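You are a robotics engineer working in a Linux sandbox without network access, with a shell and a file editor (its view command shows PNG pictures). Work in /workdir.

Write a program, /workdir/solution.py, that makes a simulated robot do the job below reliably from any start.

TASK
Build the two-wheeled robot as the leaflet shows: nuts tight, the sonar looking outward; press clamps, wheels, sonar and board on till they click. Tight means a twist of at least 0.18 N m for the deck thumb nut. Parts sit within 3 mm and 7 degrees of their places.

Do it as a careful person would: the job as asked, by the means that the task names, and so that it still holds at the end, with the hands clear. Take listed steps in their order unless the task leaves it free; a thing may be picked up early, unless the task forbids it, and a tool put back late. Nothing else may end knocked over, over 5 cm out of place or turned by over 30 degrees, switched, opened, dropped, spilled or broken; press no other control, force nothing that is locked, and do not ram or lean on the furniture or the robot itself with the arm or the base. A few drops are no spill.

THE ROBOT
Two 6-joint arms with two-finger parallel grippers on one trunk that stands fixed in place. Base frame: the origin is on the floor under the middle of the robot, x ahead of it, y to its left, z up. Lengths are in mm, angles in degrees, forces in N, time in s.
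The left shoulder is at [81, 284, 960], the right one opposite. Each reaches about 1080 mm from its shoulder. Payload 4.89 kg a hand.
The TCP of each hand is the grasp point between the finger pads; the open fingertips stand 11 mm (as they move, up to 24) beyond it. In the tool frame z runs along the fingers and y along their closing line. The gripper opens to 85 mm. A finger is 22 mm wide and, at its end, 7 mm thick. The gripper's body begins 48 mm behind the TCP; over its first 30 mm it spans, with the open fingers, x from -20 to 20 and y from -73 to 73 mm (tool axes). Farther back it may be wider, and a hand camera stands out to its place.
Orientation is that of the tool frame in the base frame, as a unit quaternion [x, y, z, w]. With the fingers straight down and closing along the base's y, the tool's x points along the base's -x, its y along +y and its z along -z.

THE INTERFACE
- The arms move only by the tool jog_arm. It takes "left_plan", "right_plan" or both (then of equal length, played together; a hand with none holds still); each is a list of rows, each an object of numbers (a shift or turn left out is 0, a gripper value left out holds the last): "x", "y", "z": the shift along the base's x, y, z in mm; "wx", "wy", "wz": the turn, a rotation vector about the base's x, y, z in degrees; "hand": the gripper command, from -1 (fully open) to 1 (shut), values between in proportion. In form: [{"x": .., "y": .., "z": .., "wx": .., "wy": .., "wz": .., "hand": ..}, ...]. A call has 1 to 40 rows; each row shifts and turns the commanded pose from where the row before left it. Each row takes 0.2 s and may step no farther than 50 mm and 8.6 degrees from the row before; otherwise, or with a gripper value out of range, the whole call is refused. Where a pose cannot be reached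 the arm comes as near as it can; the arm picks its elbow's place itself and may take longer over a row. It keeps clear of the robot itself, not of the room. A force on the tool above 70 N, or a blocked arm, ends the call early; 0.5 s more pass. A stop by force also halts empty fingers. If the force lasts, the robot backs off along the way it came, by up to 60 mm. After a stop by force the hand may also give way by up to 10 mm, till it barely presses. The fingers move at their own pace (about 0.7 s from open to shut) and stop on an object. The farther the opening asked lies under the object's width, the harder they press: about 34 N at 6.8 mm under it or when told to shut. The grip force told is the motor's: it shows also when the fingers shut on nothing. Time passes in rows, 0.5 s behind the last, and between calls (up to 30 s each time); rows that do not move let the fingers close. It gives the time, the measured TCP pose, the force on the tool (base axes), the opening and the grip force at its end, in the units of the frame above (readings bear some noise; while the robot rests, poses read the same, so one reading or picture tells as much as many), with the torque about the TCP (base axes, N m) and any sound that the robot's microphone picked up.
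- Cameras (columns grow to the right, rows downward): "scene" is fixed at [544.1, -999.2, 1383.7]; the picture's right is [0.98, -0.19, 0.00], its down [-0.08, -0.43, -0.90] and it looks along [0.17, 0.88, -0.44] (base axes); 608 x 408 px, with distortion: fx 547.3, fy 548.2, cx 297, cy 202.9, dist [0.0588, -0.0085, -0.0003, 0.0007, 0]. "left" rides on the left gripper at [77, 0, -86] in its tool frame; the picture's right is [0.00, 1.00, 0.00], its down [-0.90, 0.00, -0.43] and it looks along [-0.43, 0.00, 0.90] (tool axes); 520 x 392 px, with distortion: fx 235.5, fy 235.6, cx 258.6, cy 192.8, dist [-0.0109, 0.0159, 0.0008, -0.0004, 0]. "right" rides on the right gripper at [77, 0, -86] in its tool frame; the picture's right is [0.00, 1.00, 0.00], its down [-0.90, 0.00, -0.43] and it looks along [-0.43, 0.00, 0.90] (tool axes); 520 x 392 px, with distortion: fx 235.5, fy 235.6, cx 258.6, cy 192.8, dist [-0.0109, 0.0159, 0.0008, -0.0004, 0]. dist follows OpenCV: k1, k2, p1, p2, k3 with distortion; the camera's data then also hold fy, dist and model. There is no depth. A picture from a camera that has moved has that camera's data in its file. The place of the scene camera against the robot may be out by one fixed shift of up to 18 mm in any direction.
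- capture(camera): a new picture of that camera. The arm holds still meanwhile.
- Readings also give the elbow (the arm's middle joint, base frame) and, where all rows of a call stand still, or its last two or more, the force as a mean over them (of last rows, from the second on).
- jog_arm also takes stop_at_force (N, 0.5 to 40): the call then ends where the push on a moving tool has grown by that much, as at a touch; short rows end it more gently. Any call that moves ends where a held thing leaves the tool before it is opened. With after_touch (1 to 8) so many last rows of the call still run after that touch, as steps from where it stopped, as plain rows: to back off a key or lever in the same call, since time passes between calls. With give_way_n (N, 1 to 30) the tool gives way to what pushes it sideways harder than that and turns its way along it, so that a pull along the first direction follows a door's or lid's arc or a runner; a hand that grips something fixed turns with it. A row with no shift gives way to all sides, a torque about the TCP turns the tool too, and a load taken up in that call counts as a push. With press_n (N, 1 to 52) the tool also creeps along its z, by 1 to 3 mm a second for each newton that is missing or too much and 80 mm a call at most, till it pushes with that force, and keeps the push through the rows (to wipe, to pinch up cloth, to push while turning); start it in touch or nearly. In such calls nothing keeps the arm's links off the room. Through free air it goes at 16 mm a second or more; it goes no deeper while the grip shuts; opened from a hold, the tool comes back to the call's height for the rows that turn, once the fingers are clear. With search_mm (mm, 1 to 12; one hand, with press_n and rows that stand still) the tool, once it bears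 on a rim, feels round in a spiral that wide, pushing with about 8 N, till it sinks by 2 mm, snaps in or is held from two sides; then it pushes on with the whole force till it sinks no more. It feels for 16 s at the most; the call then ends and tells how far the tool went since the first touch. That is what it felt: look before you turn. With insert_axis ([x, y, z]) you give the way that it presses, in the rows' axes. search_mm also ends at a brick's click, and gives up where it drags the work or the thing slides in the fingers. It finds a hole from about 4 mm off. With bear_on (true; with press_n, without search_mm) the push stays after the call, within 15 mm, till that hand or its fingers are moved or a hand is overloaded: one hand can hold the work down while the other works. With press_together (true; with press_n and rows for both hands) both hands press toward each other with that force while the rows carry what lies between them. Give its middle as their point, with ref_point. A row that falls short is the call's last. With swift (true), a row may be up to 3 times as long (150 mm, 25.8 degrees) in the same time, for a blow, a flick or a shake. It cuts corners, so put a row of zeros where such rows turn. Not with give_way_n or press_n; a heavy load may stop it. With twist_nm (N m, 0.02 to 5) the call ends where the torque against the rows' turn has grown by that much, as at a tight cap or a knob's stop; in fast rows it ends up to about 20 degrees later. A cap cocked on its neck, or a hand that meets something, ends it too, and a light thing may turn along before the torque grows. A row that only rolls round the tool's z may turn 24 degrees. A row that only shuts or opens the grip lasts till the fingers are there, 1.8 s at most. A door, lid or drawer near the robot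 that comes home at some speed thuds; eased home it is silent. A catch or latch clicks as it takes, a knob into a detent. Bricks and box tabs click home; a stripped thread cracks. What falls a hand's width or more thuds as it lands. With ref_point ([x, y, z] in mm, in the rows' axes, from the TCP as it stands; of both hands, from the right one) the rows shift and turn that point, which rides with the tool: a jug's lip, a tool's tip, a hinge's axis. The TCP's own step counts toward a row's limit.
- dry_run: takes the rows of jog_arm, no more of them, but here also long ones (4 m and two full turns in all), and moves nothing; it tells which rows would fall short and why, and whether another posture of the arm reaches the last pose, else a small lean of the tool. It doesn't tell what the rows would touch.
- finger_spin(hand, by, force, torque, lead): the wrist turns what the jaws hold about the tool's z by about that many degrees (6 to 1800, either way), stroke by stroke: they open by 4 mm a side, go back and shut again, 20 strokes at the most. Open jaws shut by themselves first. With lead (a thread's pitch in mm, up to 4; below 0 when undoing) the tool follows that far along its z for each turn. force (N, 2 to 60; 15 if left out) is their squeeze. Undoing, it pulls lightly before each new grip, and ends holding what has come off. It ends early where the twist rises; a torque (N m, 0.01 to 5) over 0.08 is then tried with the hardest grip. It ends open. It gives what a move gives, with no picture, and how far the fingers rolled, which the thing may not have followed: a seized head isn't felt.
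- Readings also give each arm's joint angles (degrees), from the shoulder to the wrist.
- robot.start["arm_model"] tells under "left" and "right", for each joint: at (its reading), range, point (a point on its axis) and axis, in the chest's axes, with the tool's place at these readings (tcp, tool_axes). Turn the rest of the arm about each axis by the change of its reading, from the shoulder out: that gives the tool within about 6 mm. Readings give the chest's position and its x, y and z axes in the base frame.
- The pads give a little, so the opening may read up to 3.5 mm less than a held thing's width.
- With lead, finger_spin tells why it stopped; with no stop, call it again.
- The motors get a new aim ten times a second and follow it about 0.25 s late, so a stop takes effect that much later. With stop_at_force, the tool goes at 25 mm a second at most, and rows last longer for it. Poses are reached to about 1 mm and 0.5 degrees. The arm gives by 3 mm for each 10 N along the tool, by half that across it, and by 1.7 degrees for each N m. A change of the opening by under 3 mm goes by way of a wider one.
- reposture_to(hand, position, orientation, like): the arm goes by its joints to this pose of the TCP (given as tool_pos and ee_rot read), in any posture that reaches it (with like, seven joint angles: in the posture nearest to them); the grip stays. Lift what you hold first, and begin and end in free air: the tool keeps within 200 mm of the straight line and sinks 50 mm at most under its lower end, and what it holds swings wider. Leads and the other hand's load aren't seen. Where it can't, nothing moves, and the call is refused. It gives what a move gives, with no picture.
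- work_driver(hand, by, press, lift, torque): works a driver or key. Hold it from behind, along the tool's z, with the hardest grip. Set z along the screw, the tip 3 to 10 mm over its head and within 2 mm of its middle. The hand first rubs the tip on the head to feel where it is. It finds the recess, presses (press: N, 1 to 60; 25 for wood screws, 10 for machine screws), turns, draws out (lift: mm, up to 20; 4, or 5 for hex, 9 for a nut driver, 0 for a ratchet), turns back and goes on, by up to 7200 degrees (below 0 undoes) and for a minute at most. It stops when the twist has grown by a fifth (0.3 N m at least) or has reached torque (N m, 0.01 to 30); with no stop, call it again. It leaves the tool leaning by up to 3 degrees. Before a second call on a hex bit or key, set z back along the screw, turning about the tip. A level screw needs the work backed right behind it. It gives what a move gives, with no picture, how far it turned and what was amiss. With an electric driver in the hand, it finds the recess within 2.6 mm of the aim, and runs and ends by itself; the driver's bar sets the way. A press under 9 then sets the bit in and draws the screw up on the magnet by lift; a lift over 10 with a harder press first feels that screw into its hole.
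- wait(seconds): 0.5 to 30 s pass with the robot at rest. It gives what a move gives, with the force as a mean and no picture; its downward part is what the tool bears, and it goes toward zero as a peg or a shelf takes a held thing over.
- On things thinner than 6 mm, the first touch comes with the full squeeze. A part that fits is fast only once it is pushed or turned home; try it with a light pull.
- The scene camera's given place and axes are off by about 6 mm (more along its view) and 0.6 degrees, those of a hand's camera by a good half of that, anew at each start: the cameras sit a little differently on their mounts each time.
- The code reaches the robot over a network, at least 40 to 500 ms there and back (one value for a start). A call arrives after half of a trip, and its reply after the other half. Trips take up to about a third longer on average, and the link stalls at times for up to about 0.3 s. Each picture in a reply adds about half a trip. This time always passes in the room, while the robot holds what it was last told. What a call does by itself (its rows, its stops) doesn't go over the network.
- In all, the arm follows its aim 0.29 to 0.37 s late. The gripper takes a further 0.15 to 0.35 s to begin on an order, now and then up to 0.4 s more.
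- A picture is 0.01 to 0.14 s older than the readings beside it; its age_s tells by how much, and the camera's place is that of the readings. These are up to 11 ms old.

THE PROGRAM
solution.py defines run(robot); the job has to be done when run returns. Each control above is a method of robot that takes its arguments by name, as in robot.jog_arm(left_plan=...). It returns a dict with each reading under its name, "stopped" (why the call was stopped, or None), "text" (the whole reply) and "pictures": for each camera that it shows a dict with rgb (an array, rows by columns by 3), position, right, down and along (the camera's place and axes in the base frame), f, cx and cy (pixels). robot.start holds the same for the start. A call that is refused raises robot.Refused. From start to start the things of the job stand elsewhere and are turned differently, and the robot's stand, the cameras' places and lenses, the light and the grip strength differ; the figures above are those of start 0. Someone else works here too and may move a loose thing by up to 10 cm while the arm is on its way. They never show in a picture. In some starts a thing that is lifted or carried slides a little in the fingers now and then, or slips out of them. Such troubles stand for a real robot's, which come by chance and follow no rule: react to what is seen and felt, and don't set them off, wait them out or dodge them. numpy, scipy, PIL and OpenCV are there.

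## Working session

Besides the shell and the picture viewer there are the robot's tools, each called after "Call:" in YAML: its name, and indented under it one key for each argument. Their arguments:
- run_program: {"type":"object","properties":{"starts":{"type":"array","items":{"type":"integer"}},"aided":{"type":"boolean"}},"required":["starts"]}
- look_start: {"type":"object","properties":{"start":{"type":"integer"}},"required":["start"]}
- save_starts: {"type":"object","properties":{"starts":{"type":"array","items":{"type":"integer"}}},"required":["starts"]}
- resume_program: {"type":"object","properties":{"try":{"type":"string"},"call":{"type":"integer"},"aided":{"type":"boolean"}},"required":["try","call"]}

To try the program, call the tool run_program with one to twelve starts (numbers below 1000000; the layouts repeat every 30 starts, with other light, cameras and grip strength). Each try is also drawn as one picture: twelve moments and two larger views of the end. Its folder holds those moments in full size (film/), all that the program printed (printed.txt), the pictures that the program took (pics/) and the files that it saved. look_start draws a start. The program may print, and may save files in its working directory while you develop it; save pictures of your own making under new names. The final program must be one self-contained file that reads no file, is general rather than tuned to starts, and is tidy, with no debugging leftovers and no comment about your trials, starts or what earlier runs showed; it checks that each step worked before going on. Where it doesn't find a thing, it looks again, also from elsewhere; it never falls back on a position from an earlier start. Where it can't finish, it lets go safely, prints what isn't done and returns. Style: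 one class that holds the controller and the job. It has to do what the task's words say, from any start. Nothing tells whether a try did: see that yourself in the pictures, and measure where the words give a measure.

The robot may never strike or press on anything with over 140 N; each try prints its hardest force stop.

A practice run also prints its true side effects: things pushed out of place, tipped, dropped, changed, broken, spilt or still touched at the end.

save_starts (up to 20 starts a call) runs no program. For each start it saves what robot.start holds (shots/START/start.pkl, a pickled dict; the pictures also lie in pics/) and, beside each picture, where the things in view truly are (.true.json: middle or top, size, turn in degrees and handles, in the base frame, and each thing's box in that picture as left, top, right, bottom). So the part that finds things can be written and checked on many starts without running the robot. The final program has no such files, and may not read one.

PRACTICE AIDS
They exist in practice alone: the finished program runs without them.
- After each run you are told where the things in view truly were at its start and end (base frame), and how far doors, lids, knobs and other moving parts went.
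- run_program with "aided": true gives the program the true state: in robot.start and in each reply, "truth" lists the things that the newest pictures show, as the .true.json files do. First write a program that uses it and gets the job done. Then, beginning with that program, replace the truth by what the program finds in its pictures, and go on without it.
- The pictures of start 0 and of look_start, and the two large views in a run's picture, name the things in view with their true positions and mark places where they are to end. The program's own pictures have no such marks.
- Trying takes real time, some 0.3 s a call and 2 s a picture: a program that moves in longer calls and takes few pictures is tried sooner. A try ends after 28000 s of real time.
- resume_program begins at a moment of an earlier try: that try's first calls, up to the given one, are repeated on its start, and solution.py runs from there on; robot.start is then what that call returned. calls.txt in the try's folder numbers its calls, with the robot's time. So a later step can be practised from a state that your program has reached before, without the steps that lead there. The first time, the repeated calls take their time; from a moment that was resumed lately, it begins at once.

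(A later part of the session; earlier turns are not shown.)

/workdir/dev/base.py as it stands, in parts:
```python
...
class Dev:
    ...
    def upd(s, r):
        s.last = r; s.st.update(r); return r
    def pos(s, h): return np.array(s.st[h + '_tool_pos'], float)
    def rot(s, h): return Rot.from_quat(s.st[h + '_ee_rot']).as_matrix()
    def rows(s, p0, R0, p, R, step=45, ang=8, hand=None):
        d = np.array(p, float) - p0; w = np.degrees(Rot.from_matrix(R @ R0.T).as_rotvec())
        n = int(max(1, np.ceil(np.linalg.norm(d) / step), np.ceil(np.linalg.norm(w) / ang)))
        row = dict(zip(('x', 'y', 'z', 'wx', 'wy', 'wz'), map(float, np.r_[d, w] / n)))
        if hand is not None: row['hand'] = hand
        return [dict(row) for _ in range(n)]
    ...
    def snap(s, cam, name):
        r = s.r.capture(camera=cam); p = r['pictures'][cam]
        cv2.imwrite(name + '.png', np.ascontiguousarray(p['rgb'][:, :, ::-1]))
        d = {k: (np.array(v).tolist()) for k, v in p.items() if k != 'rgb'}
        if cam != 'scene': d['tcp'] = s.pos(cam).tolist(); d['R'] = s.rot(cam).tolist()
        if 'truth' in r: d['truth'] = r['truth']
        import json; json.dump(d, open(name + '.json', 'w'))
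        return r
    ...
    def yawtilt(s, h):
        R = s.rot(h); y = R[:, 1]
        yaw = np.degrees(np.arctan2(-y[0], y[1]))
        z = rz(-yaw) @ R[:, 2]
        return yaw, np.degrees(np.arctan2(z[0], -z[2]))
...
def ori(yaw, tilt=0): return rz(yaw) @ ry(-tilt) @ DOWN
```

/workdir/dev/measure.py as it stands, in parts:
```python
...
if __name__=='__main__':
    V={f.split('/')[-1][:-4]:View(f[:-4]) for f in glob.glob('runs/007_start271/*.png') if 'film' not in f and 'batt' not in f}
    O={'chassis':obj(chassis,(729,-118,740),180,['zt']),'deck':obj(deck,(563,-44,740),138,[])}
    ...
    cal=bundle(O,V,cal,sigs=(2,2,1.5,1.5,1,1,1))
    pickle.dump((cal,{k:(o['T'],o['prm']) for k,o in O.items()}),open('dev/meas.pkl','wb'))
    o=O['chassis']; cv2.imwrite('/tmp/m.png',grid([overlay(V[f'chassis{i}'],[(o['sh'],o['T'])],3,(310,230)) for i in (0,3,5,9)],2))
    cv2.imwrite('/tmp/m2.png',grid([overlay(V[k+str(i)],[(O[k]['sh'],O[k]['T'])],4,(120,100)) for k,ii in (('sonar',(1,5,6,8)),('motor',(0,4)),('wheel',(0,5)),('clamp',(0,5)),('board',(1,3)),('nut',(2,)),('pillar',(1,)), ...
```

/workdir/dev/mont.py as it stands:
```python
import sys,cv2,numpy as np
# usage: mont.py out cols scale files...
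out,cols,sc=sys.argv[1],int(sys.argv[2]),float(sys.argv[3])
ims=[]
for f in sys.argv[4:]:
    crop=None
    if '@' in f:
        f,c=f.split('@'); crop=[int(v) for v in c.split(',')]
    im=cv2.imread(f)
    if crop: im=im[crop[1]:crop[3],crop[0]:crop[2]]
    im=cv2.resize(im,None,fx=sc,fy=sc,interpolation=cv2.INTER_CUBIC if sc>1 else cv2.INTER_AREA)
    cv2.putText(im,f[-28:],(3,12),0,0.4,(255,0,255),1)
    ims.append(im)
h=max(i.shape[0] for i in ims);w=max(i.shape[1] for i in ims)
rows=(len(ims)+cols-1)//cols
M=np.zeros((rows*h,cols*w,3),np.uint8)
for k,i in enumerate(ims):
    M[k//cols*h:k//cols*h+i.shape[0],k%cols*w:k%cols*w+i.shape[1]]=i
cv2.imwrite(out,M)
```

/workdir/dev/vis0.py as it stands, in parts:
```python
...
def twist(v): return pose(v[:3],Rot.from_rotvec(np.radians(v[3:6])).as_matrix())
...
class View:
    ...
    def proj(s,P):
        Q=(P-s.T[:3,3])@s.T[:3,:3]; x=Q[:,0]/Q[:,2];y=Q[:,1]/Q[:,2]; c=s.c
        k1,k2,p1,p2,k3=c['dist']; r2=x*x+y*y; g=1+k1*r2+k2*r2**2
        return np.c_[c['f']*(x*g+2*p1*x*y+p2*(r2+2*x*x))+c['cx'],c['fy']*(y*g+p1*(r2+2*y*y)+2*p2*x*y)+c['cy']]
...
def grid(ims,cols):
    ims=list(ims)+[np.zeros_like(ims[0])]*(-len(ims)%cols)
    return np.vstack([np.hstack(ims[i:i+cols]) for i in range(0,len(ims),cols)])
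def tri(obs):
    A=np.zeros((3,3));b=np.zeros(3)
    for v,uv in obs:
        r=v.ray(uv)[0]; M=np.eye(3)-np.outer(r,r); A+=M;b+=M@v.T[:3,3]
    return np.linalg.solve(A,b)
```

View /tmp/m.png

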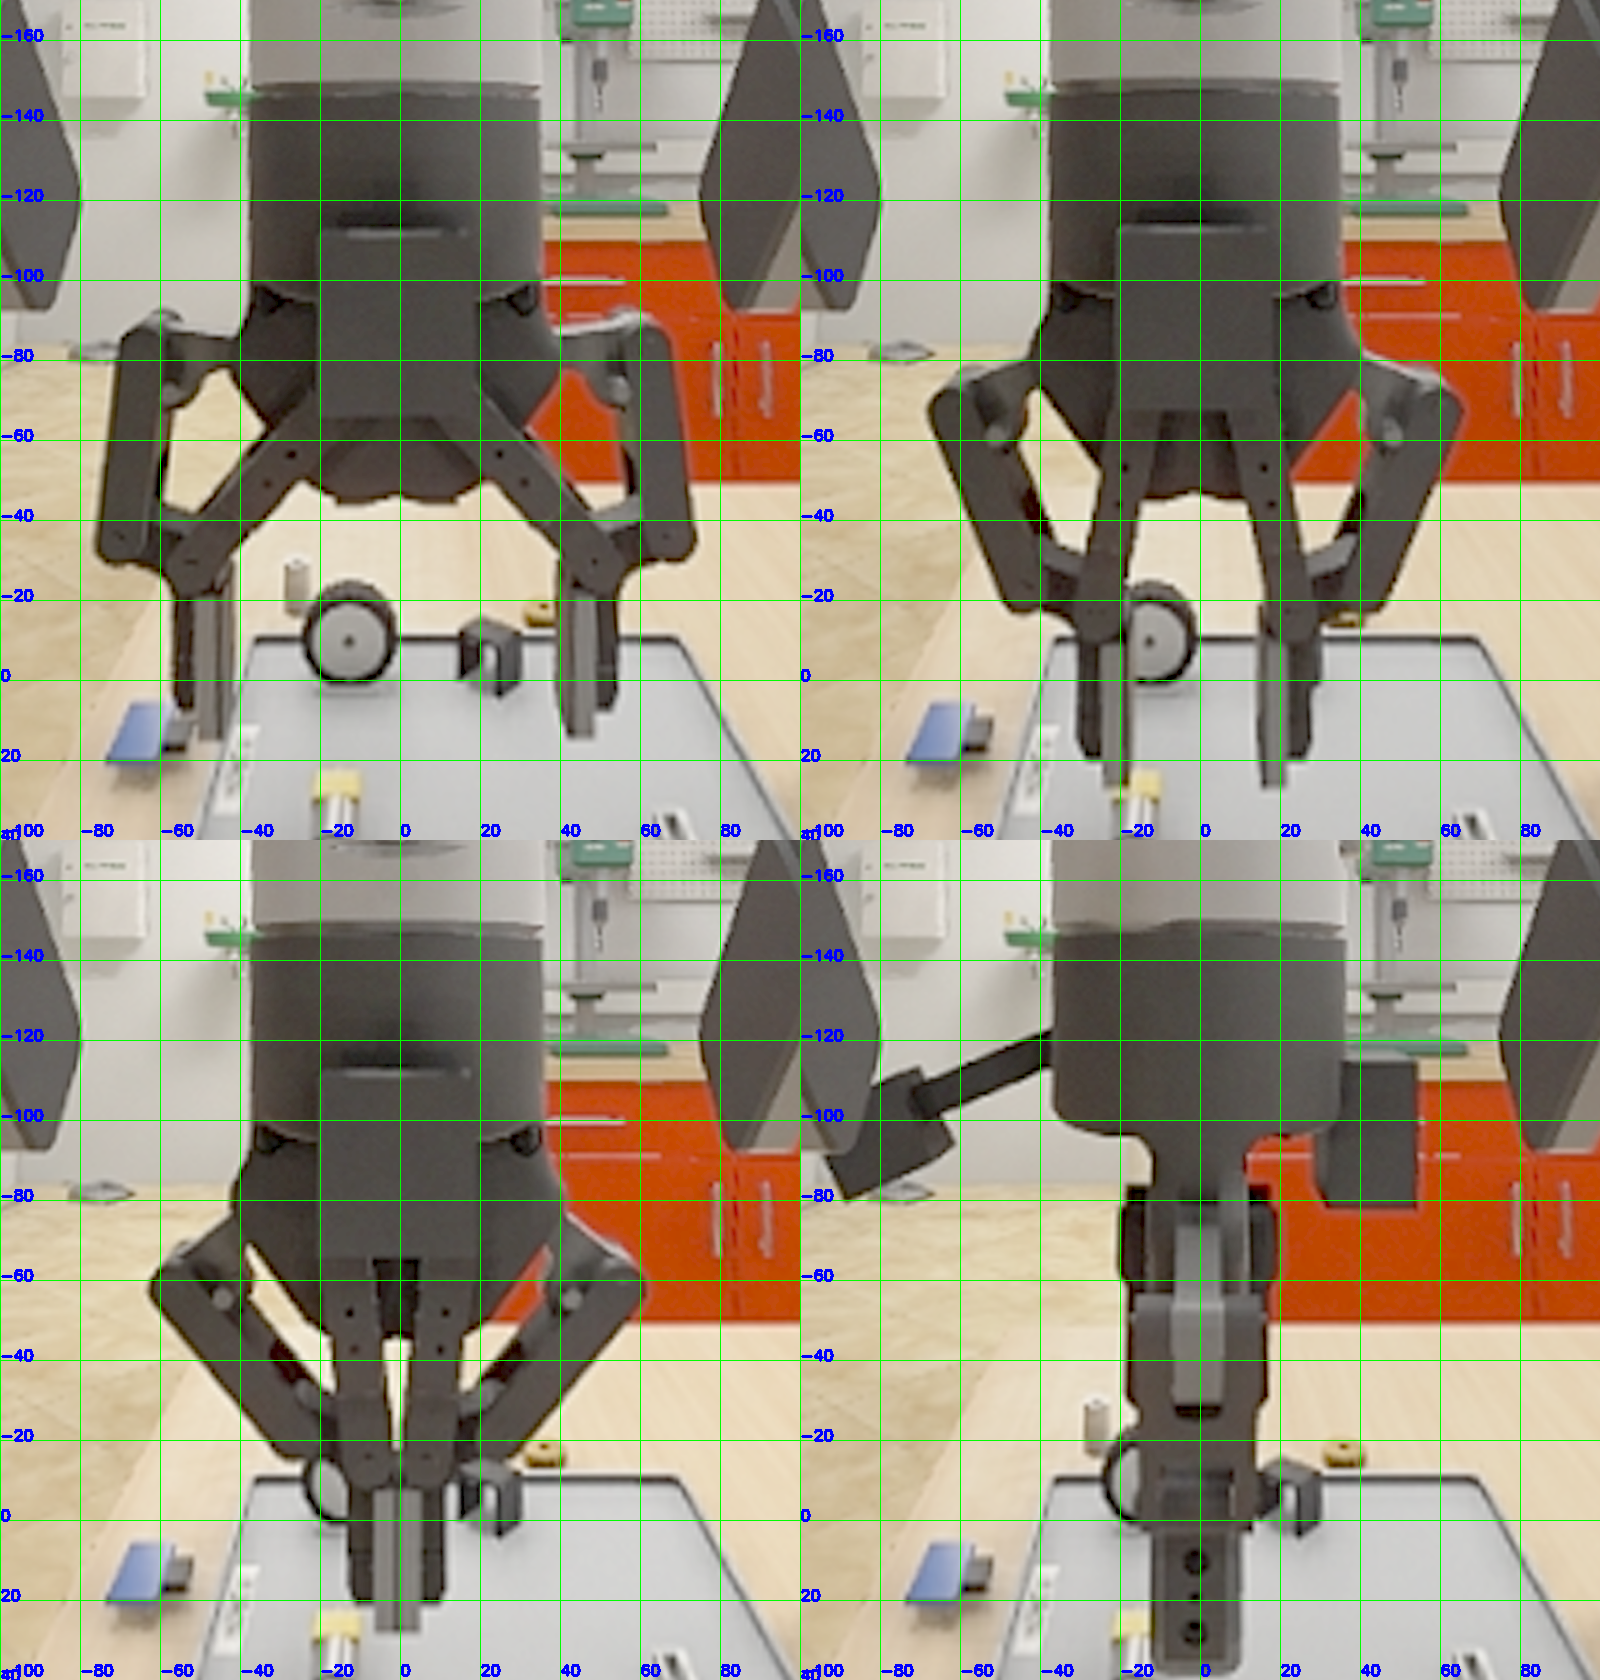

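```bash
cd /workdir; cat dev/base.py > solution.py; cat >> solution.py <<'E'

def both(d, goals):
    plans = {}; st = {h: (d.pos(h), *d.yawtilt(h)) for h in goals}
    n = int(max(max(np.linalg.norm(np.array(g[0]) - st[h][0]) / 45, np.hypot(g[1] - st[h][1], g[2] - st[h][2]) / 8) for h, g in goals.items())) + 1
    for h, (p, yaw, tilt) in goals.items():
        p0, y0, t0 = st[h]; P, R = p0, d.rot(h); rows = []
        for i in range(1, n + 1):
            a = i / n; P1 = p0 + a * (np.array(p) - p0); R1 = ori(y0 + a * (yaw - y0), t0 + a * (tilt - t0))
            rows += d.rows(P, R, P1, R1, 49.9, 8.59); P, R = P1, R1
        plans[h + '_plan'] = rows + [{}]
    r = d.upd(d.r.jog_arm(**plans))
    for h, g in goals.items():
        if np.linalg.norm(d.pos(h) - g[0]) > 4: print('short', h, g, r['stopped'], d.pos(h))

def run(robot):
    d = Dev(robot)
    for i, (l, r) in enumerate(((([560, 130, 950], 0, 0), ([560, -400, 950], 0, 0)), (([800, 130, 950], 0, 8), ([800, -400, 950], 0, 8)),
                                (([800, 380, 950], 0, 8), ([800, -140, 950], 0, 8)), (([560, 380, 950], 0, 0), ([560, -140, 950], 0, 0)))):
        both(d, {'left': l, 'right': r})
        d.snap('left', f'sl{i}'); d.snap('right', f'sr{i}')
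    c = [t for t in robot.start['truth'] if 'chassis' in t['name']][0]['centre']
    for h, o, s in (('right', 'left', -1), ('left', 'right', 1)):
        both(d, {o: ([520, -s * 420, 950], 0, 0), h: ([620, s * 100, 950], 0, 0)})
        for i, (yaw, tilt, dx, dy) in enumerate(((-s * 95, 5, -10, 0), (0, 30, 20, 0), (s * 80, -5, -30, -s * 20))):
            both(d, {h: ([min(c[0] + dx, 800), c[1] + dy, 850], yaw, tilt)})
            d.snap(h, f'c{h[0]}{i}')
        both(d, {h: ([600, s * 250, 950], 0, 0)})
E
```

```text
(no output)
```

Call:
run_program:
  starts: [1020,1021,1022,1023,1024,1025,1026,1027,1028,1029]
  aided: true

```text
start 1020: the program ran to its end; ended at 47 s after 28 calls; force stops 0; side effects: none; picture: runs/009_start1020/film.png
truly, at the start (base frame, mm): robot chassis middle [830.0, 98.0, 770.0], turned -74.0 degrees; drive motor middle [725.0, 248.0, 754.0], turned -92.0 degrees; deck pillar middle [636.0, 279.0, 756.0], turned -103.0 degrees; drive motor middle [736.0, -126.0, 754.0], turned -89.0 degrees; deck pillar middle [830.0, -162.0, 760.0], turned -138.0 degrees; battery pack middle [694.0, 61.0, 750.0], turned 169.0 degrees; top deck middle [835.0, 423.0, 755.0], turned 161.0 degrees; motor clamp middle [633.0, 195.0, 754.0], turned 140.0 degrees; motor clamp middle [629.0, -164.0, 754.0], turned -113.0 degrees; drive wheel middle [725.0, 365.0, 770.0], turned 71.0 degrees; drive wheel middle [734.0, -243.0, 770.0], turned 68.0 degrees; deck thumb nut middle [695.0, 426.0, 747.0], turned -143.0 degrees; deck thumb nut middle [665.0, 5.0, 747.0], turned 107.0 degrees; control board middle [895.0, -241.0, 753.0], turned -10.0 degrees; sonar head middle [694.0, -163.0, 751.0], turned 87.0 degrees; second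 robot tray middle [800.0, -174.0, 747.0], turned -91.0 degrees
truly, at the end (base frame, mm): robot chassis middle [830.0, 98.0, 770.0], turned -74.0 degrees; drive motor middle [725.0, 248.0, 754.0], turned -92.0 degrees; deck pillar middle [636.0, 279.0, 756.0], turned -103.0 degrees; drive motor middle [736.0, -126.0, 754.0], turned -89.0 degrees; deck pillar middle [830.0, -162.0, 760.0], turned -138.0 degrees; battery pack middle [694.0, 61.0, 750.0], turned 169.0 degrees; top deck middle [835.0, 423.0, 755.0], turned 161.0 degrees; motor clamp middle [633.0, 195.0, 754.0], turned 140.0 degrees; motor clamp middle [629.0, -164.0, 754.0], turned -113.0 degrees; drive wheel middle [725.0, 365.0, 770.0], turned 71.0 degrees; drive wheel middle [734.0, -243.0, 770.0], turned 68.0 degrees; deck thumb nut middle [695.0, 426.0, 747.0], turned -143.0 degrees; deck thumb nut middle [665.0, 5.0, 747.0], turned 107.0 degrees; control board middle [895.0, -241.0, 753.0], turned -10.0 degrees; sonar head middle [694.0, -163.0, 751.0], turned 87.0 degrees; first robot tray middle [790.0, 295.0, 747.0], turned -90.0 degrees
short right ([800, -400, 950], 0, 8) None [ 802.7 -397.1  949.2]

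start 1021: the program ran to its end; ended at 43 s after 28 calls; force stops 0; side effects: none; picture: runs/009_start1021/film.png
truly, at the start (base frame, mm): robot chassis middle [729.0, -119.0, 770.0], turned -90.0 degrees; drive motor middle [625.0, 98.0, 754.0], turned -96.0 degrees; deck pillar middle [774.0, 314.0, 756.0], turned 65.0 degrees; drive motor middle [625.0, -258.0, 754.0], turned -87.0 degrees; deck pillar middle [588.0, -461.0, 756.0], turned 126.0 degrees; battery pack middle [528.0, 171.0, 750.0], turned 88.0 degrees; top deck middle [563.0, -44.0, 746.0], turned 48.0 degrees; motor clamp middle [684.0, 205.0, 758.0], turned -134.0 degrees; motor clamp middle [700.0, -375.0, 758.0], turned 130.0 degrees; drive wheel middle [625.0, 215.0, 770.0], turned 72.0 degrees; drive wheel middle [625.0, -375.0, 770.0], turned 69.0 degrees; deck thumb nut middle [594.0, 175.0, 751.0], turned 90.0 degrees; deck thumb nut middle [739.0, -437.0, 747.0], turned -155.0 degrees; control board middle [923.0, -387.0, 749.0], turned -6.0 degrees; sonar head middle [534.0, -318.0, 747.0], turned -90.0 degrees; first robot tray middle [690.0, 145.0, 747.0], turned -90.0 degrees
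truly, at the end (base frame, mm): robot chassis middle [729.0, -119.0, 770.0], turned -90.0 degrees; drive motor middle [625.0, 98.0, 754.0], turned -96.0 degrees; deck pillar middle [774.0, 314.0, 756.0], turned 65.0 degrees; drive motor middle [625.0, -258.0, 754.0], turned -87.0 degrees; deck pillar middle [588.0, -461.0, 756.0], turned 126.0 degrees; battery pack middle [528.0, 171.0, 750.0], turned 88.0 degrees; top deck middle [563.0, -44.0, 746.0], turned 48.0 degrees; motor clamp middle [684.0, 205.0, 758.0], turned -134.0 degrees; motor clamp middle [700.0, -375.0, 758.0], turned 130.0 degrees; drive wheel middle [625.0, 215.0, 770.0], turned 72.0 degrees; drive wheel middle [625.0, -375.0, 770.0], turned 69.0 degrees; deck thumb nut middle [594.0, 175.0, 751.0], turned 90.0 degrees; deck thumb nut middle [739.0, -437.0, 747.0], turned -155.0 degrees; control board middle [923.0, -387.0, 749.0], turned -6.0 degrees; sonar head middle [534.0, -318.0, 747.0], turned -90.0 degrees; first robot tray middle [690.0, 145.0, 747.0], turned -90.0 degrees
short left ([800, 130, 950], 0, 8) None [801.7 130.4 946.3]
short right ([800, -400, 950], 0, 8) None [ 800.2 -400.6  945.8]
short left ([800, 380, 950], 0, 8) None [798.6 376.8 953.8]
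short right ([800, -140, 950], 0, 8) None [ 798.2 -136.7  955.6]
short left ([560, 380, 950], 0, 0) None [554.5 380.8 948.3]
short left ([520, 420, 950], 0, 0) None [523.1 420.5 953. ]
short right ([719.0, -119.0, 850], 95, 5) None [ 718.4 -122.3  845.8]

start 1022: the program ran to its end; ended at 43 s after 28 calls; force stops 0; side effects: none; picture: runs/009_start1022/film.png
truly, at the start (base frame, mm): robot chassis middle [678.0, 25.0, 770.0], turned -80.0 degrees; drive motor middle [575.0, 198.0, 754.0], turned -90.0 degrees; deck pillar middle [530.0, 379.0, 756.0], turned 125.0 degrees; drive motor middle [556.0, -169.0, 754.0], turned -90.0 degrees; deck pillar middle [817.0, -275.0, 756.0], turned -105.0 degrees; battery pack middle [664.0, 165.0, 754.0], turned 25.0 degrees; top deck middle [824.0, 268.0, 752.0], turned 79.0 degrees; motor clamp middle [740.0, 188.0, 758.0], turned 85.0 degrees; motor clamp middle [633.0, -170.0, 758.0], turned 109.0 degrees; drive wheel middle [575.0, 315.0, 770.0], turned 69.0 degrees; drive wheel middle [551.0, -285.0, 770.0], turned 67.0 degrees; deck thumb nut middle [553.0, 80.0, 747.0], turned 73.0 degrees; deck thumb nut middle [496.0, 23.0, 747.0], turned 8.0 degrees; control board middle [707.0, -273.0, 753.0], turned -111.0 degrees; sonar head middle [694.0, -73.0, 747.0], turned 2.0 degrees; second robot tray middle [619.0, -218.0, 747.0], turned -92.0 degrees
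truly, at the end (base frame, mm): robot chassis middle [678.0, 25.0, 770.0], turned -80.0 degrees; drive motor middle [575.0, 198.0, 754.0], turned -90.0 degrees; deck pillar middle [530.0, 379.0, 756.0], turned 125.0 degrees; drive motor middle [556.0, -169.0, 754.0], turned -90.0 degrees; deck pillar middle [817.0, -275.0, 756.0], turned -105.0 degrees; battery pack middle [664.0, 165.0, 754.0], turned 25.0 degrees; top deck middle [824.0, 268.0, 752.0], turned 79.0 degrees; motor clamp middle [740.0, 188.0, 758.0], turned 85.0 degrees; motor clamp middle [633.0, -170.0, 758.0], turned 109.0 degrees; drive wheel middle [575.0, 315.0, 770.0], turned 69.0 degrees; drive wheel middle [551.0, -285.0, 770.0], turned 67.0 degrees; deck thumb nut middle [553.0, 80.0, 747.0], turned 73.0 degrees; deck thumb nut middle [496.0, 23.0, 747.0], turned 8.0 degrees; control board middle [707.0, -273.0, 753.0], turned -111.0 degrees; sonar head middle [694.0, -73.0, 747.0], turned 2.0 degrees; first robot tray middle [640.0, 245.0, 747.0], turned -90.0 degrees

start 1023: the program ran to its end; ended at 40 s after 28 calls; force stops 0; side effects: none; picture: runs/009_start1023/film.png
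truly, at the start (base frame, mm): robot chassis middle [739.0, 58.0, 770.0], turned -87.0 degrees; drive motor middle [725.0, 248.0, 754.0], turned -91.0 degrees; deck pillar middle [1003.0, 339.0, 756.0], turned 54.0 degrees; drive motor middle [725.0, -108.0, 754.0], turned -88.0 degrees; deck pillar middle [697.0, -304.0, 756.0], turned 51.0 degrees; battery pack middle [821.0, 156.0, 750.0], turned -21.0 degrees; top deck middle [860.0, 315.0, 758.0], turned 0.0 degrees; motor clamp middle [735.0, 456.0, 754.0], turned 120.0 degrees; motor clamp middle [631.0, -35.0, 754.0], turned 143.0 degrees; drive wheel middle [725.0, 365.0, 770.0], turned 70.0 degrees; drive wheel middle [725.0, -225.0, 770.0], turned 69.0 degrees; deck thumb nut middle [898.0, 123.0, 747.0], turned 91.0 degrees; deck thumb nut middle [822.0, -83.0, 751.0], turned 83.0 degrees; control board middle [819.0, -362.0, 749.0], turned 116.0 degrees; sonar head middle [917.0, -291.0, 747.0], turned -148.0 degrees; first robot tray middle [790.0, 295.0, 747.0], turned -90.0 degrees
truly, at the end (base frame, mm): robot chassis middle [739.0, 58.0, 770.0], turned -87.0 degrees; drive motor middle [725.0, 248.0, 754.0], turned -91.0 degrees; deck pillar middle [1003.0, 339.0, 756.0], turned 54.0 degrees; drive motor middle [725.0, -108.0, 754.0], turned -88.0 degrees; deck pillar middle [697.0, -304.0, 756.0], turned 51.0 degrees; battery pack middle [821.0, 156.0, 750.0], turned -21.0 degrees; top deck middle [860.0, 315.0, 758.0], turned 0.0 degrees; motor clamp middle [735.0, 456.0, 754.0], turned 120.0 degrees; motor clamp middle [631.0, -35.0, 754.0], turned 143.0 degrees; drive wheel middle [725.0, 365.0, 770.0], turned 70.0 degrees; drive wheel middle [725.0, -225.0, 770.0], turned 69.0 degrees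; deck thumb nut middle [898.0, 123.0, 747.0], turned 91.0 degrees; deck thumb nut middle [822.0, -83.0, 751.0], turned 83.0 degrees; control board middle [819.0, -362.0, 749.0], turned 116.0 degrees; sonar head middle [917.0, -291.0, 747.0], turned -148.0 degrees; first robot tray middle [790.0, 295.0, 747.0], turned -90.0 degrees

start 1024: the program ran to its end; ended at 43 s after 28 calls; force stops 0; side effects: none; picture: runs/009_start1024/film.png
truly, at the start (base frame, mm): robot chassis middle [683.0, -76.0, 770.0], turned -90.0 degrees; drive motor middle [575.0, 99.0, 754.0], turned -91.0 degrees; deck pillar middle [682.0, 269.0, 756.0], turned -57.0 degrees; drive motor middle [575.0, -258.0, 754.0], turned -87.0 degrees; deck pillar middle [500.0, -229.0, 756.0], turned 109.0 degrees; battery pack middle [580.0, 16.0, 750.0], turned -179.0 degrees; top deck middle [692.0, 54.0, 758.0], turned 76.0 degrees; motor clamp middle [484.0, 221.0, 754.0], turned 77.0 degrees; motor clamp middle [639.0, -166.0, 754.0], turned 131.0 degrees; drive wheel middle [575.0, 215.0, 770.0], turned 70.0 degrees; drive wheel middle [575.0, -375.0, 770.0], turned 69.0 degrees; deck thumb nut middle [646.0, 344.0, 747.0], turned -166.0 degrees; deck thumb nut middle [519.0, -15.0, 747.0], turned 131.0 degrees; control board middle [656.0, -465.0, 749.0], turned -8.0 degrees; sonar head middle [642.0, -369.0, 751.0], turned 112.0 degrees; second robot tray middle [640.0, -305.0, 747.0], turned -90.0 degrees
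truly, at the end (base frame, mm): robot chassis middle [683.0, -76.0, 770.0], turned -90.0 degrees; drive motor middle [575.0, 99.0, 754.0], turned -91.0 degrees; deck pillar middle [682.0, 269.0, 756.0], turned -57.0 degrees; drive motor middle [575.0, -258.0, 754.0], turned -87.0 degrees; deck pillar middle [500.0, -229.0, 756.0], turned 109.0 degrees; battery pack middle [580.0, 16.0, 750.0], turned -179.0 degrees; top deck middle [692.0, 54.0, 758.0], turned 76.0 degrees; motor clamp middle [484.0, 221.0, 754.0], turned 77.0 degrees; motor clamp middle [639.0, -166.0, 754.0], turned 131.0 degrees; drive wheel middle [575.0, 215.0, 770.0], turned 70.0 degrees; drive wheel middle [575.0, -375.0, 770.0], turned 69.0 degrees; deck thumb nut middle [646.0, 344.0, 747.0], turned -166.0 degrees; deck thumb nut middle [519.0, -15.0, 747.0], turned 131.0 degrees; control board middle [656.0, -465.0, 749.0], turned -8.0 degrees; sonar head middle [642.0, -369.0, 751.0], turned 112.0 degrees; first robot tray middle [640.0, 145.0, 747.0], turned -90.0 degrees

start 1025: the program ran to its end; ended at 45 s after 28 calls; force stops 0; side effects: none; picture: runs/009_start1025/film.png
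truly, at the start (base frame, mm): robot chassis middle [870.0, 20.0, 770.0], turned -90.0 degrees; drive motor middle [775.0, 198.0, 754.0], turned -93.0 degrees; deck pillar middle [978.0, 220.0, 756.0], turned -179.0 degrees; drive motor middle [775.0, -158.0, 754.0], turned -87.0 degrees; deck pillar middle [932.0, -223.0, 760.0], turned -67.0 degrees; battery pack middle [740.0, -41.0, 750.0], turned 141.0 degrees; top deck middle [821.0, 420.0, 746.0], turned -42.0 degrees; motor clamp middle [976.0, 36.0, 754.0], turned 11.0 degrees; motor clamp middle [888.0, -320.0, 756.0], turned 14.0 degrees; drive wheel middle [775.0, 315.0, 770.0], turned 71.0 degrees; drive wheel middle [775.0, -275.0, 770.0], turned 69.0 degrees; deck thumb nut middle [706.0, 364.0, 747.0], turned -54.0 degrees; deck thumb nut middle [817.0, -226.0, 751.0], turned 175.0 degrees; control board middle [780.0, -345.0, 751.0], turned -44.0 degrees; sonar head middle [706.0, -391.0, 747.0], turned -77.0 degrees; first robot tray middle [840.0, 245.0, 747.0], turned -90.0 degrees
truly, at the end (base frame, mm): robot chassis middle [870.0, 20.0, 770.0], turned -90.0 degrees; drive motor middle [775.0, 198.0, 754.0], turned -93.0 degrees; deck pillar middle [978.0, 220.0, 756.0], turned -179.0 degrees; drive motor middle [775.0, -158.0, 754.0], turned -87.0 degrees; deck pillar middle [932.0, -223.0, 760.0], turned -67.0 degrees; battery pack middle [740.0, -41.0, 750.0], turned 141.0 degrees; top deck middle [821.0, 420.0, 746.0], turned -42.0 degrees; motor clamp middle [976.0, 36.0, 754.0], turned 11.0 degrees; motor clamp middle [888.0, -320.0, 756.0], turned 14.0 degrees; drive wheel middle [775.0, 315.0, 770.0], turned 71.0 degrees; drive wheel middle [775.0, -275.0, 770.0], turned 69.0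 degrees; deck thumb nut middle [817.0, -226.0, 751.0], turned 175.0 degrees; control board middle [780.0, -345.0, 751.0], turned -44.0 degrees; sonar head middle [706.0, -391.0, 747.0], turned -77.0 degrees; first robot tray middle [840.0, 245.0, 747.0], turned -90.0 degrees; second robot tray middle [840.0, -205.0, 747.0], turned -90.0 degrees

start 1026: the program ran to its end; ended at 41 s after 28 calls; force stops 0; side effects: none; picture: runs/009_start1026/film.png
truly, at the start (base frame, mm): robot chassis middle [664.0, -83.0, 770.0], turned 90.0 degrees; drive motor middle [625.0, 98.0, 754.0], turned -93.0 degrees; deck pillar middle [697.0, 186.0, 760.0], turned -112.0 degrees; drive motor middle [625.0, -258.0, 754.0], turned -88.0 degrees; deck pillar middle [541.0, -432.0, 756.0], turned 82.0 degrees; battery pack middle [675.0, 117.0, 754.0], turned 85.0 degrees; top deck middle [720.0, 293.0, 753.0], turned 6.0 degrees; motor clamp middle [810.0, -142.0, 754.0], turned -105.0 degrees; motor clamp middle [547.0, -73.0, 754.0], turned -4.0 degrees; drive wheel middle [625.0, 215.0, 770.0], turned 71.0 degrees; drive wheel middle [625.0, -375.0, 770.0], turned 69.0 degrees; deck thumb nut middle [529.0, 64.0, 747.0], turned -144.0 degrees; deck thumb nut middle [632.0, -480.0, 747.0], turned -172.0 degrees; control board middle [814.0, -321.0, 753.0], turned 12.0 degrees; sonar head middle [568.0, -242.0, 755.0], turned -120.0 degrees; first robot tray middle [690.0, 145.0, 747.0], turned -90.0 degrees
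truly, at the end (base frame, mm): robot chassis middle [664.0, -83.0, 770.0], turned 90.0 degrees; drive motor middle [625.0, 98.0, 754.0], turned -93.0 degrees; deck pillar middle [697.0, 186.0, 760.0], turned -112.0 degrees; drive motor middle [625.0, -258.0, 754.0], turned -88.0 degrees; deck pillar middle [541.0, -432.0, 756.0], turned 82.0 degrees; battery pack middle [675.0, 117.0, 754.0], turned 85.0 degrees; top deck middle [720.0, 293.0, 753.0], turned 6.0 degrees; motor clamp middle [810.0, -142.0, 754.0], turned -105.0 degrees; motor clamp middle [547.0, -73.0, 754.0], turned -4.0 degrees; drive wheel middle [625.0, 215.0, 770.0], turned 71.0 degrees; drive wheel middle [625.0, -375.0, 770.0], turned 69.0 degrees; deck thumb nut middle [529.0, 64.0, 747.0], turned -144.0 degrees; deck thumb nut middle [632.0, -480.0, 747.0], turned -172.0 degrees; control board middle [814.0, -321.0, 753.0], turned 12.0 degrees; sonar head middle [568.0, -242.0, 755.0], turned -120.0 degrees; first robot tray middle [690.0, 145.0, 747.0], turned -90.0 degrees
short right ([800, -140, 950], 0, 8) None [ 800.8 -143.1  953.8]
short right ([560, -140, 950], 0, 0) None [ 563.3 -138.5  947.8]

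start 1027: the program ran to its end; ended at 44 s after 28 calls; force stops 0; side effects: none; picture: runs/009_start1027/film.png
truly, at the start (base frame, mm): robot chassis middle [748.0, 45.0, 770.0], turned -95.0 degrees; drive motor middle [619.0, 215.0, 754.0], turned -92.0 degrees; deck pillar middle [682.0, -46.0, 756.0], turned 37.0 degrees; drive motor middle [615.0, -158.0, 754.0], turned -86.0 degrees; deck pillar middle [619.0, 23.0, 756.0], turned 122.0 degrees; battery pack middle [707.0, 217.0, 754.0], turned 57.0 degrees; top deck middle [819.0, 320.0, 756.0], turned 8.0 degrees; motor clamp middle [574.0, 173.0, 758.0], turned 3.0 degrees; motor clamp middle [726.0, -354.0, 754.0], turned 139.0 degrees; drive wheel middle [624.0, 332.0, 770.0], turned 67.0 degrees; drive wheel middle [618.0, -275.0, 770.0], turned 70.0 degrees; deck thumb nut middle [564.0, 104.0, 747.0], turned -141.0 degrees; deck thumb nut middle [549.0, 32.0, 747.0], turned -118.0 degrees; control board middle [755.0, -273.0, 753.0], turned -17.0 degrees; sonar head middle [595.0, -378.0, 747.0], turned -162.0 degrees; first robot tray middle [686.0, 259.0, 747.0], turned -93.0 degrees
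truly, at the end (base frame, mm): robot chassis middle [748.0, 45.0, 770.0], turned -95.0 degrees; drive motor middle [619.0, 215.0, 754.0], turned -92.0 degrees; deck pillar middle [682.0, -46.0, 756.0], turned 37.0 degrees; drive motor middle [615.0, -158.0, 754.0], turned -86.0 degrees; deck pillar middle [619.0, 23.0, 756.0], turned 122.0 degrees; battery pack middle [707.0, 217.0, 754.0], turned 57.0 degrees; top deck middle [819.0, 320.0, 756.0], turned 8.0 degrees; motor clamp middle [574.0, 173.0, 758.0], turned 3.0 degrees; motor clamp middle [726.0, -354.0, 754.0], turned 139.0 degrees; drive wheel middle [624.0, 332.0, 770.0], turned 67.0 degrees; drive wheel middle [618.0, -275.0, 770.0], turned 70.0 degrees; deck thumb nut middle [564.0, 104.0, 747.0], turned -141.0 degrees; deck thumb nut middle [549.0, 32.0, 747.0], turned -118.0 degrees; control board middle [755.0, -273.0, 753.0], turned -17.0 degrees; sonar head middle [595.0, -378.0, 747.0], turned -162.0 degrees; first robot tray middle [686.0, 259.0, 747.0], turned -93.0 degrees
short left ([800, 380, 950], 0, 8) None [797.7 382.9 947.9]

start 1028: the program ran to its end; ended at 44 s after 28 calls; force stops 0; side effects: none; picture: runs/009_start1028/film.png
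truly, at the start (base frame, mm): robot chassis middle [547.0, 43.0, 770.0], turned 69.0 degrees; drive motor middle [594.0, 277.0, 754.0], turned -88.0 degrees; deck pillar middle [495.0, 156.0, 756.0], turned -115.0 degrees; drive motor middle [593.0, -111.0, 754.0], turned -87.0 degrees; deck pillar middle [545.0, -68.0, 760.0], turned 123.0 degrees; battery pack middle [707.0, 101.0, 750.0], turned -34.0 degrees; top deck middle [743.0, 386.0, 758.0], turned 107.0 degrees; motor clamp middle [741.0, 248.0, 758.0], turned -85.0 degrees; motor clamp middle [592.0, -317.0, 754.0], turned 47.0 degrees; drive wheel middle [590.0, 393.0, 770.0], turned 72.0 degrees; drive wheel middle [593.0, -227.0, 770.0], turned 68.0 degrees; deck thumb nut middle [493.0, 387.0, 747.0], turned 53.0 degrees; deck thumb nut middle [488.0, -134.0, 747.0], turned 46.0 degrees; control board middle [687.0, -74.0, 753.0], turned 104.0 degrees; sonar head middle [766.0, 7.0, 747.0], turned -101.0 degrees; first robot tray middle [657.0, 325.0, 747.0], turned -88.0 degrees
truly, at the end (base frame, mm): robot chassis middle [547.0, 43.0, 770.0], turned 69.0 degrees; drive motor middle [594.0, 277.0, 754.0], turned -88.0 degrees; deck pillar middle [495.0, 156.0, 756.0], turned -115.0 degrees; drive motor middle [593.0, -111.0, 754.0], turned -87.0 degrees; deck pillar middle [545.0, -68.0, 760.0], turned 123.0 degrees; battery pack middle [707.0, 101.0, 750.0], turned -34.0 degrees; top deck middle [743.0, 386.0, 758.0], turned 107.0 degrees; motor clamp middle [741.0, 248.0, 758.0], turned -85.0 degrees; motor clamp middle [592.0, -317.0, 754.0], turned 47.0 degrees; drive wheel middle [590.0, 393.0, 770.0], turned 72.0 degrees; drive wheel middle [593.0, -227.0, 770.0], turned 68.0 degrees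; deck thumb nut middle [493.0, 387.0, 747.0], turned 53.0 degrees; deck thumb nut middle [488.0, -134.0, 747.0], turned 46.0 degrees; control board middle [687.0, -74.0, 753.0], turned 104.0 degrees; sonar head middle [766.0, 7.0, 747.0], turned -101.0 degrees; first robot tray middle [657.0, 325.0, 747.0], turned -88.0 degrees
short left ([800, 130, 950], 0, 8) None [797.7 128.2 945.2]
short right ([800, -400, 950], 0, 8) None [ 800.6 -397.2  946.7]
short left ([800, 380, 950], 0, 8) None [803.2 377.6 951.6]
short right ([800, -140, 950], 0, 8) None [ 797.6 -144.   949.2]
short left ([560, 380, 950], 0, 0) None [559.5 385.5 951.1]
short right ([620, -100, 950], 0, 0) None [623.9 -99.7 950.9]

start 1029: the program ran to its end; ended at 42 s after 28 calls; force stops 0; side effects: none; picture: runs/009_start1029/film.png
truly, at the start (base frame, mm): robot chassis middle [812.0, -72.0, 770.0], turned 158.0 degrees; drive motor middle [675.0, 98.0, 754.0], turned -93.0 degrees; deck pillar middle [652.0, -140.0, 756.0], turned -2.0 degrees; drive motor middle [675.0, -258.0, 754.0], turned -89.0 degrees; deck pillar middle [579.0, -64.0, 756.0], turned 100.0 degrees; battery pack middle [932.0, 155.0, 750.0], turned -171.0 degrees; top deck middle [754.0, 281.0, 754.0], turned -176.0 degrees; motor clamp middle [718.0, 179.0, 758.0], turned -174.0 degrees; motor clamp middle [679.0, -189.0, 756.0], turned 3.0 degrees; drive wheel middle [675.0, 215.0, 770.0], turned 71.0 degrees; drive wheel middle [675.0, -375.0, 770.0], turned 69.0 degrees; deck thumb nut middle [654.0, 305.0, 747.0], turned -57.0 degrees; deck thumb nut middle [776.0, -345.0, 751.0], turned 61.0 degrees; control board middle [817.0, -504.0, 749.0], turned 58.0 degrees; sonar head middle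 [848.0, -294.0, 751.0], turned -65.0 degrees; first robot tray middle [740.0, 145.0, 747.0], turned -90.0 degrees
truly, at the end (base frame, mm): robot chassis middle [812.0, -72.0, 770.0], turned 158.0 degrees; drive motor middle [675.0, 98.0, 754.0], turned -93.0 degrees; deck pillar middle [652.0, -140.0, 756.0], turned -2.0 degrees; drive motor middle [675.0, -258.0, 754.0], turned -89.0 degrees; deck pillar middle [579.0, -64.0, 756.0], turned 100.0 degrees; battery pack middle [932.0, 155.0, 750.0], turned -171.0 degrees; top deck middle [754.0, 281.0, 754.0], turned -176.0 degrees; motor clamp middle [718.0, 179.0, 758.0], turned -174.0 degrees; motor clamp middle [679.0, -189.0, 756.0], turned 3.0 degrees; drive wheel middle [675.0, 215.0, 770.0], turned 71.0 degrees; drive wheel middle [675.0, -375.0, 770.0], turned 69.0 degrees; deck thumb nut middle [654.0, 305.0, 747.0], turned -57.0 degrees; deck thumb nut middle [776.0, -345.0, 751.0], turned 61.0 degrees; control board middle [817.0, -504.0, 749.0], turned 58.0 degrees; sonar head middle [848.0, -294.0, 751.0], turned -65.0 degrees; first robot tray middle [740.0, 145.0, 747.0], turned -90.0 degrees
```

```bash
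cd /workdir; python3 dev/mont.py /tmp/m.png 4 0.95 runs/009_start1025/{sr0,sr3,sl0,sl3,sr1,sr2,sl1,sl2}.png runs/009_start1022/{sr0,sr3,sl0,sl3,sr1,sr2,sl1,sl2}.png
```

```text
(no output)
```

View /tmp/m.png

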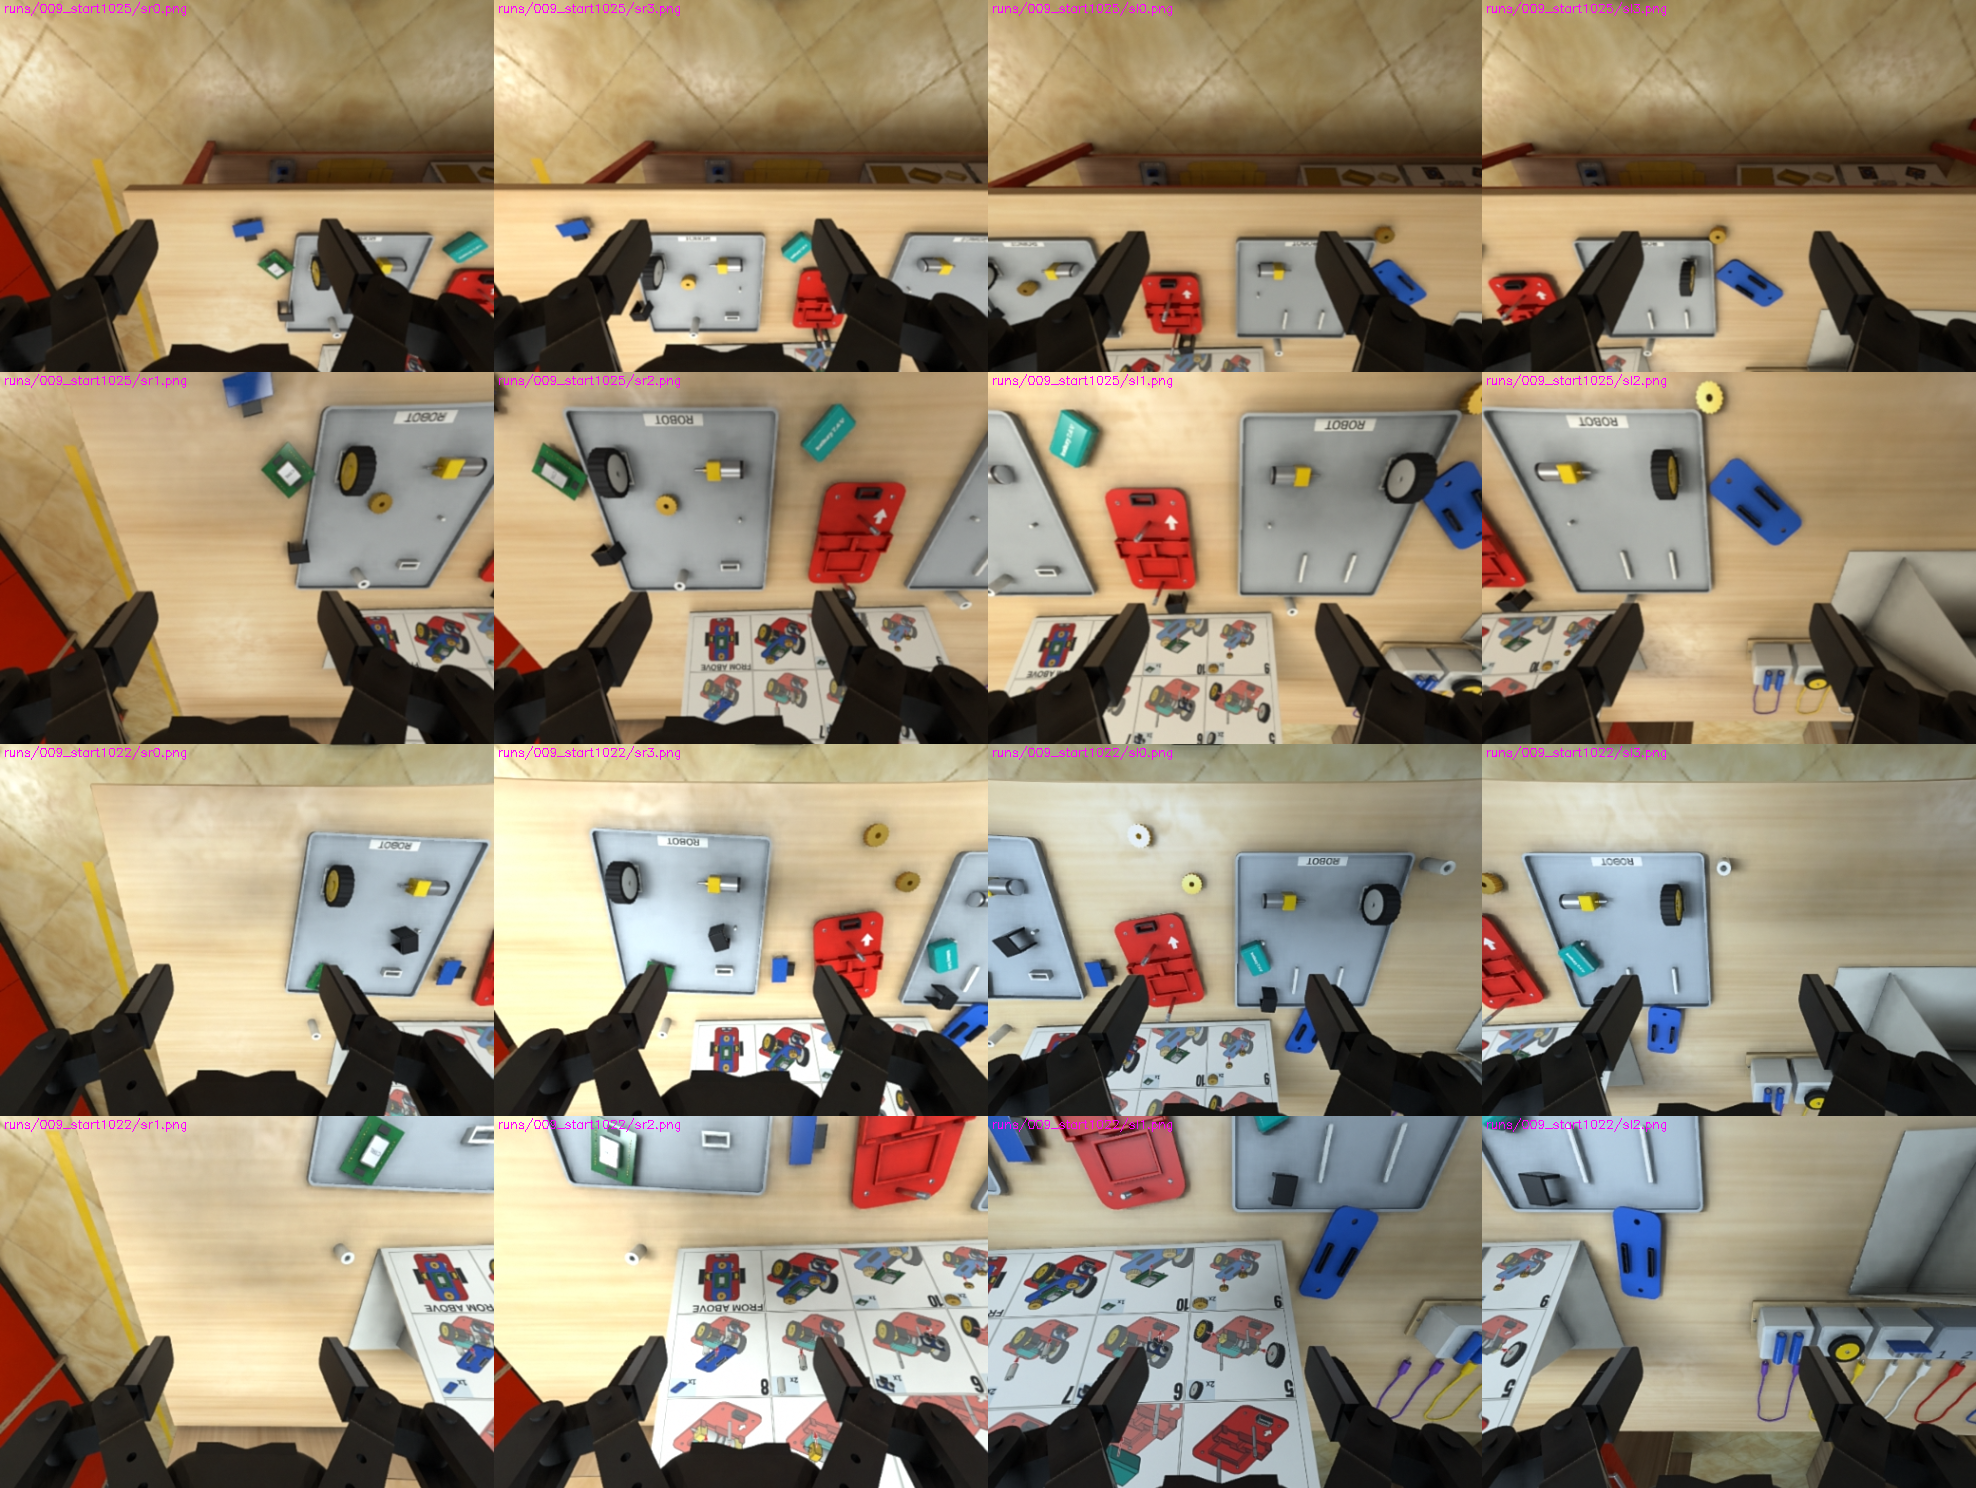

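```bash
cd /workdir; cat > /tmp/a.py <<'E'
import sys;sys.path.insert(0,'dev')
from vis0 import *
import pickle
cal,_=pickle.load(open('dev/meas.pkl','rb'))
def ortho(v,cx,cy,z,hw=140,s=3.2):
    n=int(2*hw*s); X,Y=np.meshgrid(np.linspace(-hw,hw,n),np.linspace(hw,-hw,n))
    uv=v.proj(np.stack([cx+X,cy+Y,z+0*Y],-1).reshape(-1,3)).reshape(n,n,2).astype(np.float32)
    im=cv2.remap(v.rgb[:,:,::-1],uv[...,0],uv[...,1],cv2.INTER_CUBIC)
    for k in range(-120,121,20):
        p=int((k+hw)*s); cv2.line(im,(p,0),(p,n),(0,200,0),1); cv2.line(im,(0,p),(n,p),(0,200,0),1); cv2.putText(im,str(k),(p,n-4),0,.4,(255,0,0),1); cv2.putText(im,str(-k),(0,p),0,.4,(255,0,0),1)
    return im
a=View('runs/009_start1025/sr2'); b=View('runs/009_start1025/sl2')
cv2.imwrite('/tmp/m.png',grid([ortho(a,840,-205,752),ortho(b,840,245,752)],2))
V={n:View('runs/007_start271/'+n) for n in 'chassis0 chassis3 chassis5 motor4 wheel0 wheel5 wheel2 wheel4'.split()}
for v in V.values(): v.T=v.T0@twist(cal)
def m(i,x,y):
    ox,oy={0:(0,0),3:(936,0),5:(0,728),9:(936,728)}[i]
    return V[f'chassis{i}'],((x-ox+.5)/2.6-.5+80,(y-oy+.5)/2.6-.5+30)
def m2(n,x,y,x0,y0): return V[n],((x+.5)/3.2-.5+x0,(y+.5)/3.2-.5+y0)
C=np.array([690.35,-304.4,739.6])
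for k,o in {'pin':[m(0,378,545),m(3,1042,292),m2('motor4',1291-960,1114-800,185,130)],'slot':[m(0,545,561),m(3,996,526),m(5,65,1147)]}.items(): print(k,(tri(o)-C).round(1))
E
python3 /tmp/a.py
```

```text
pin [ 0.  70.1 12.6]
slot [74.9 54.5 13.3]
```

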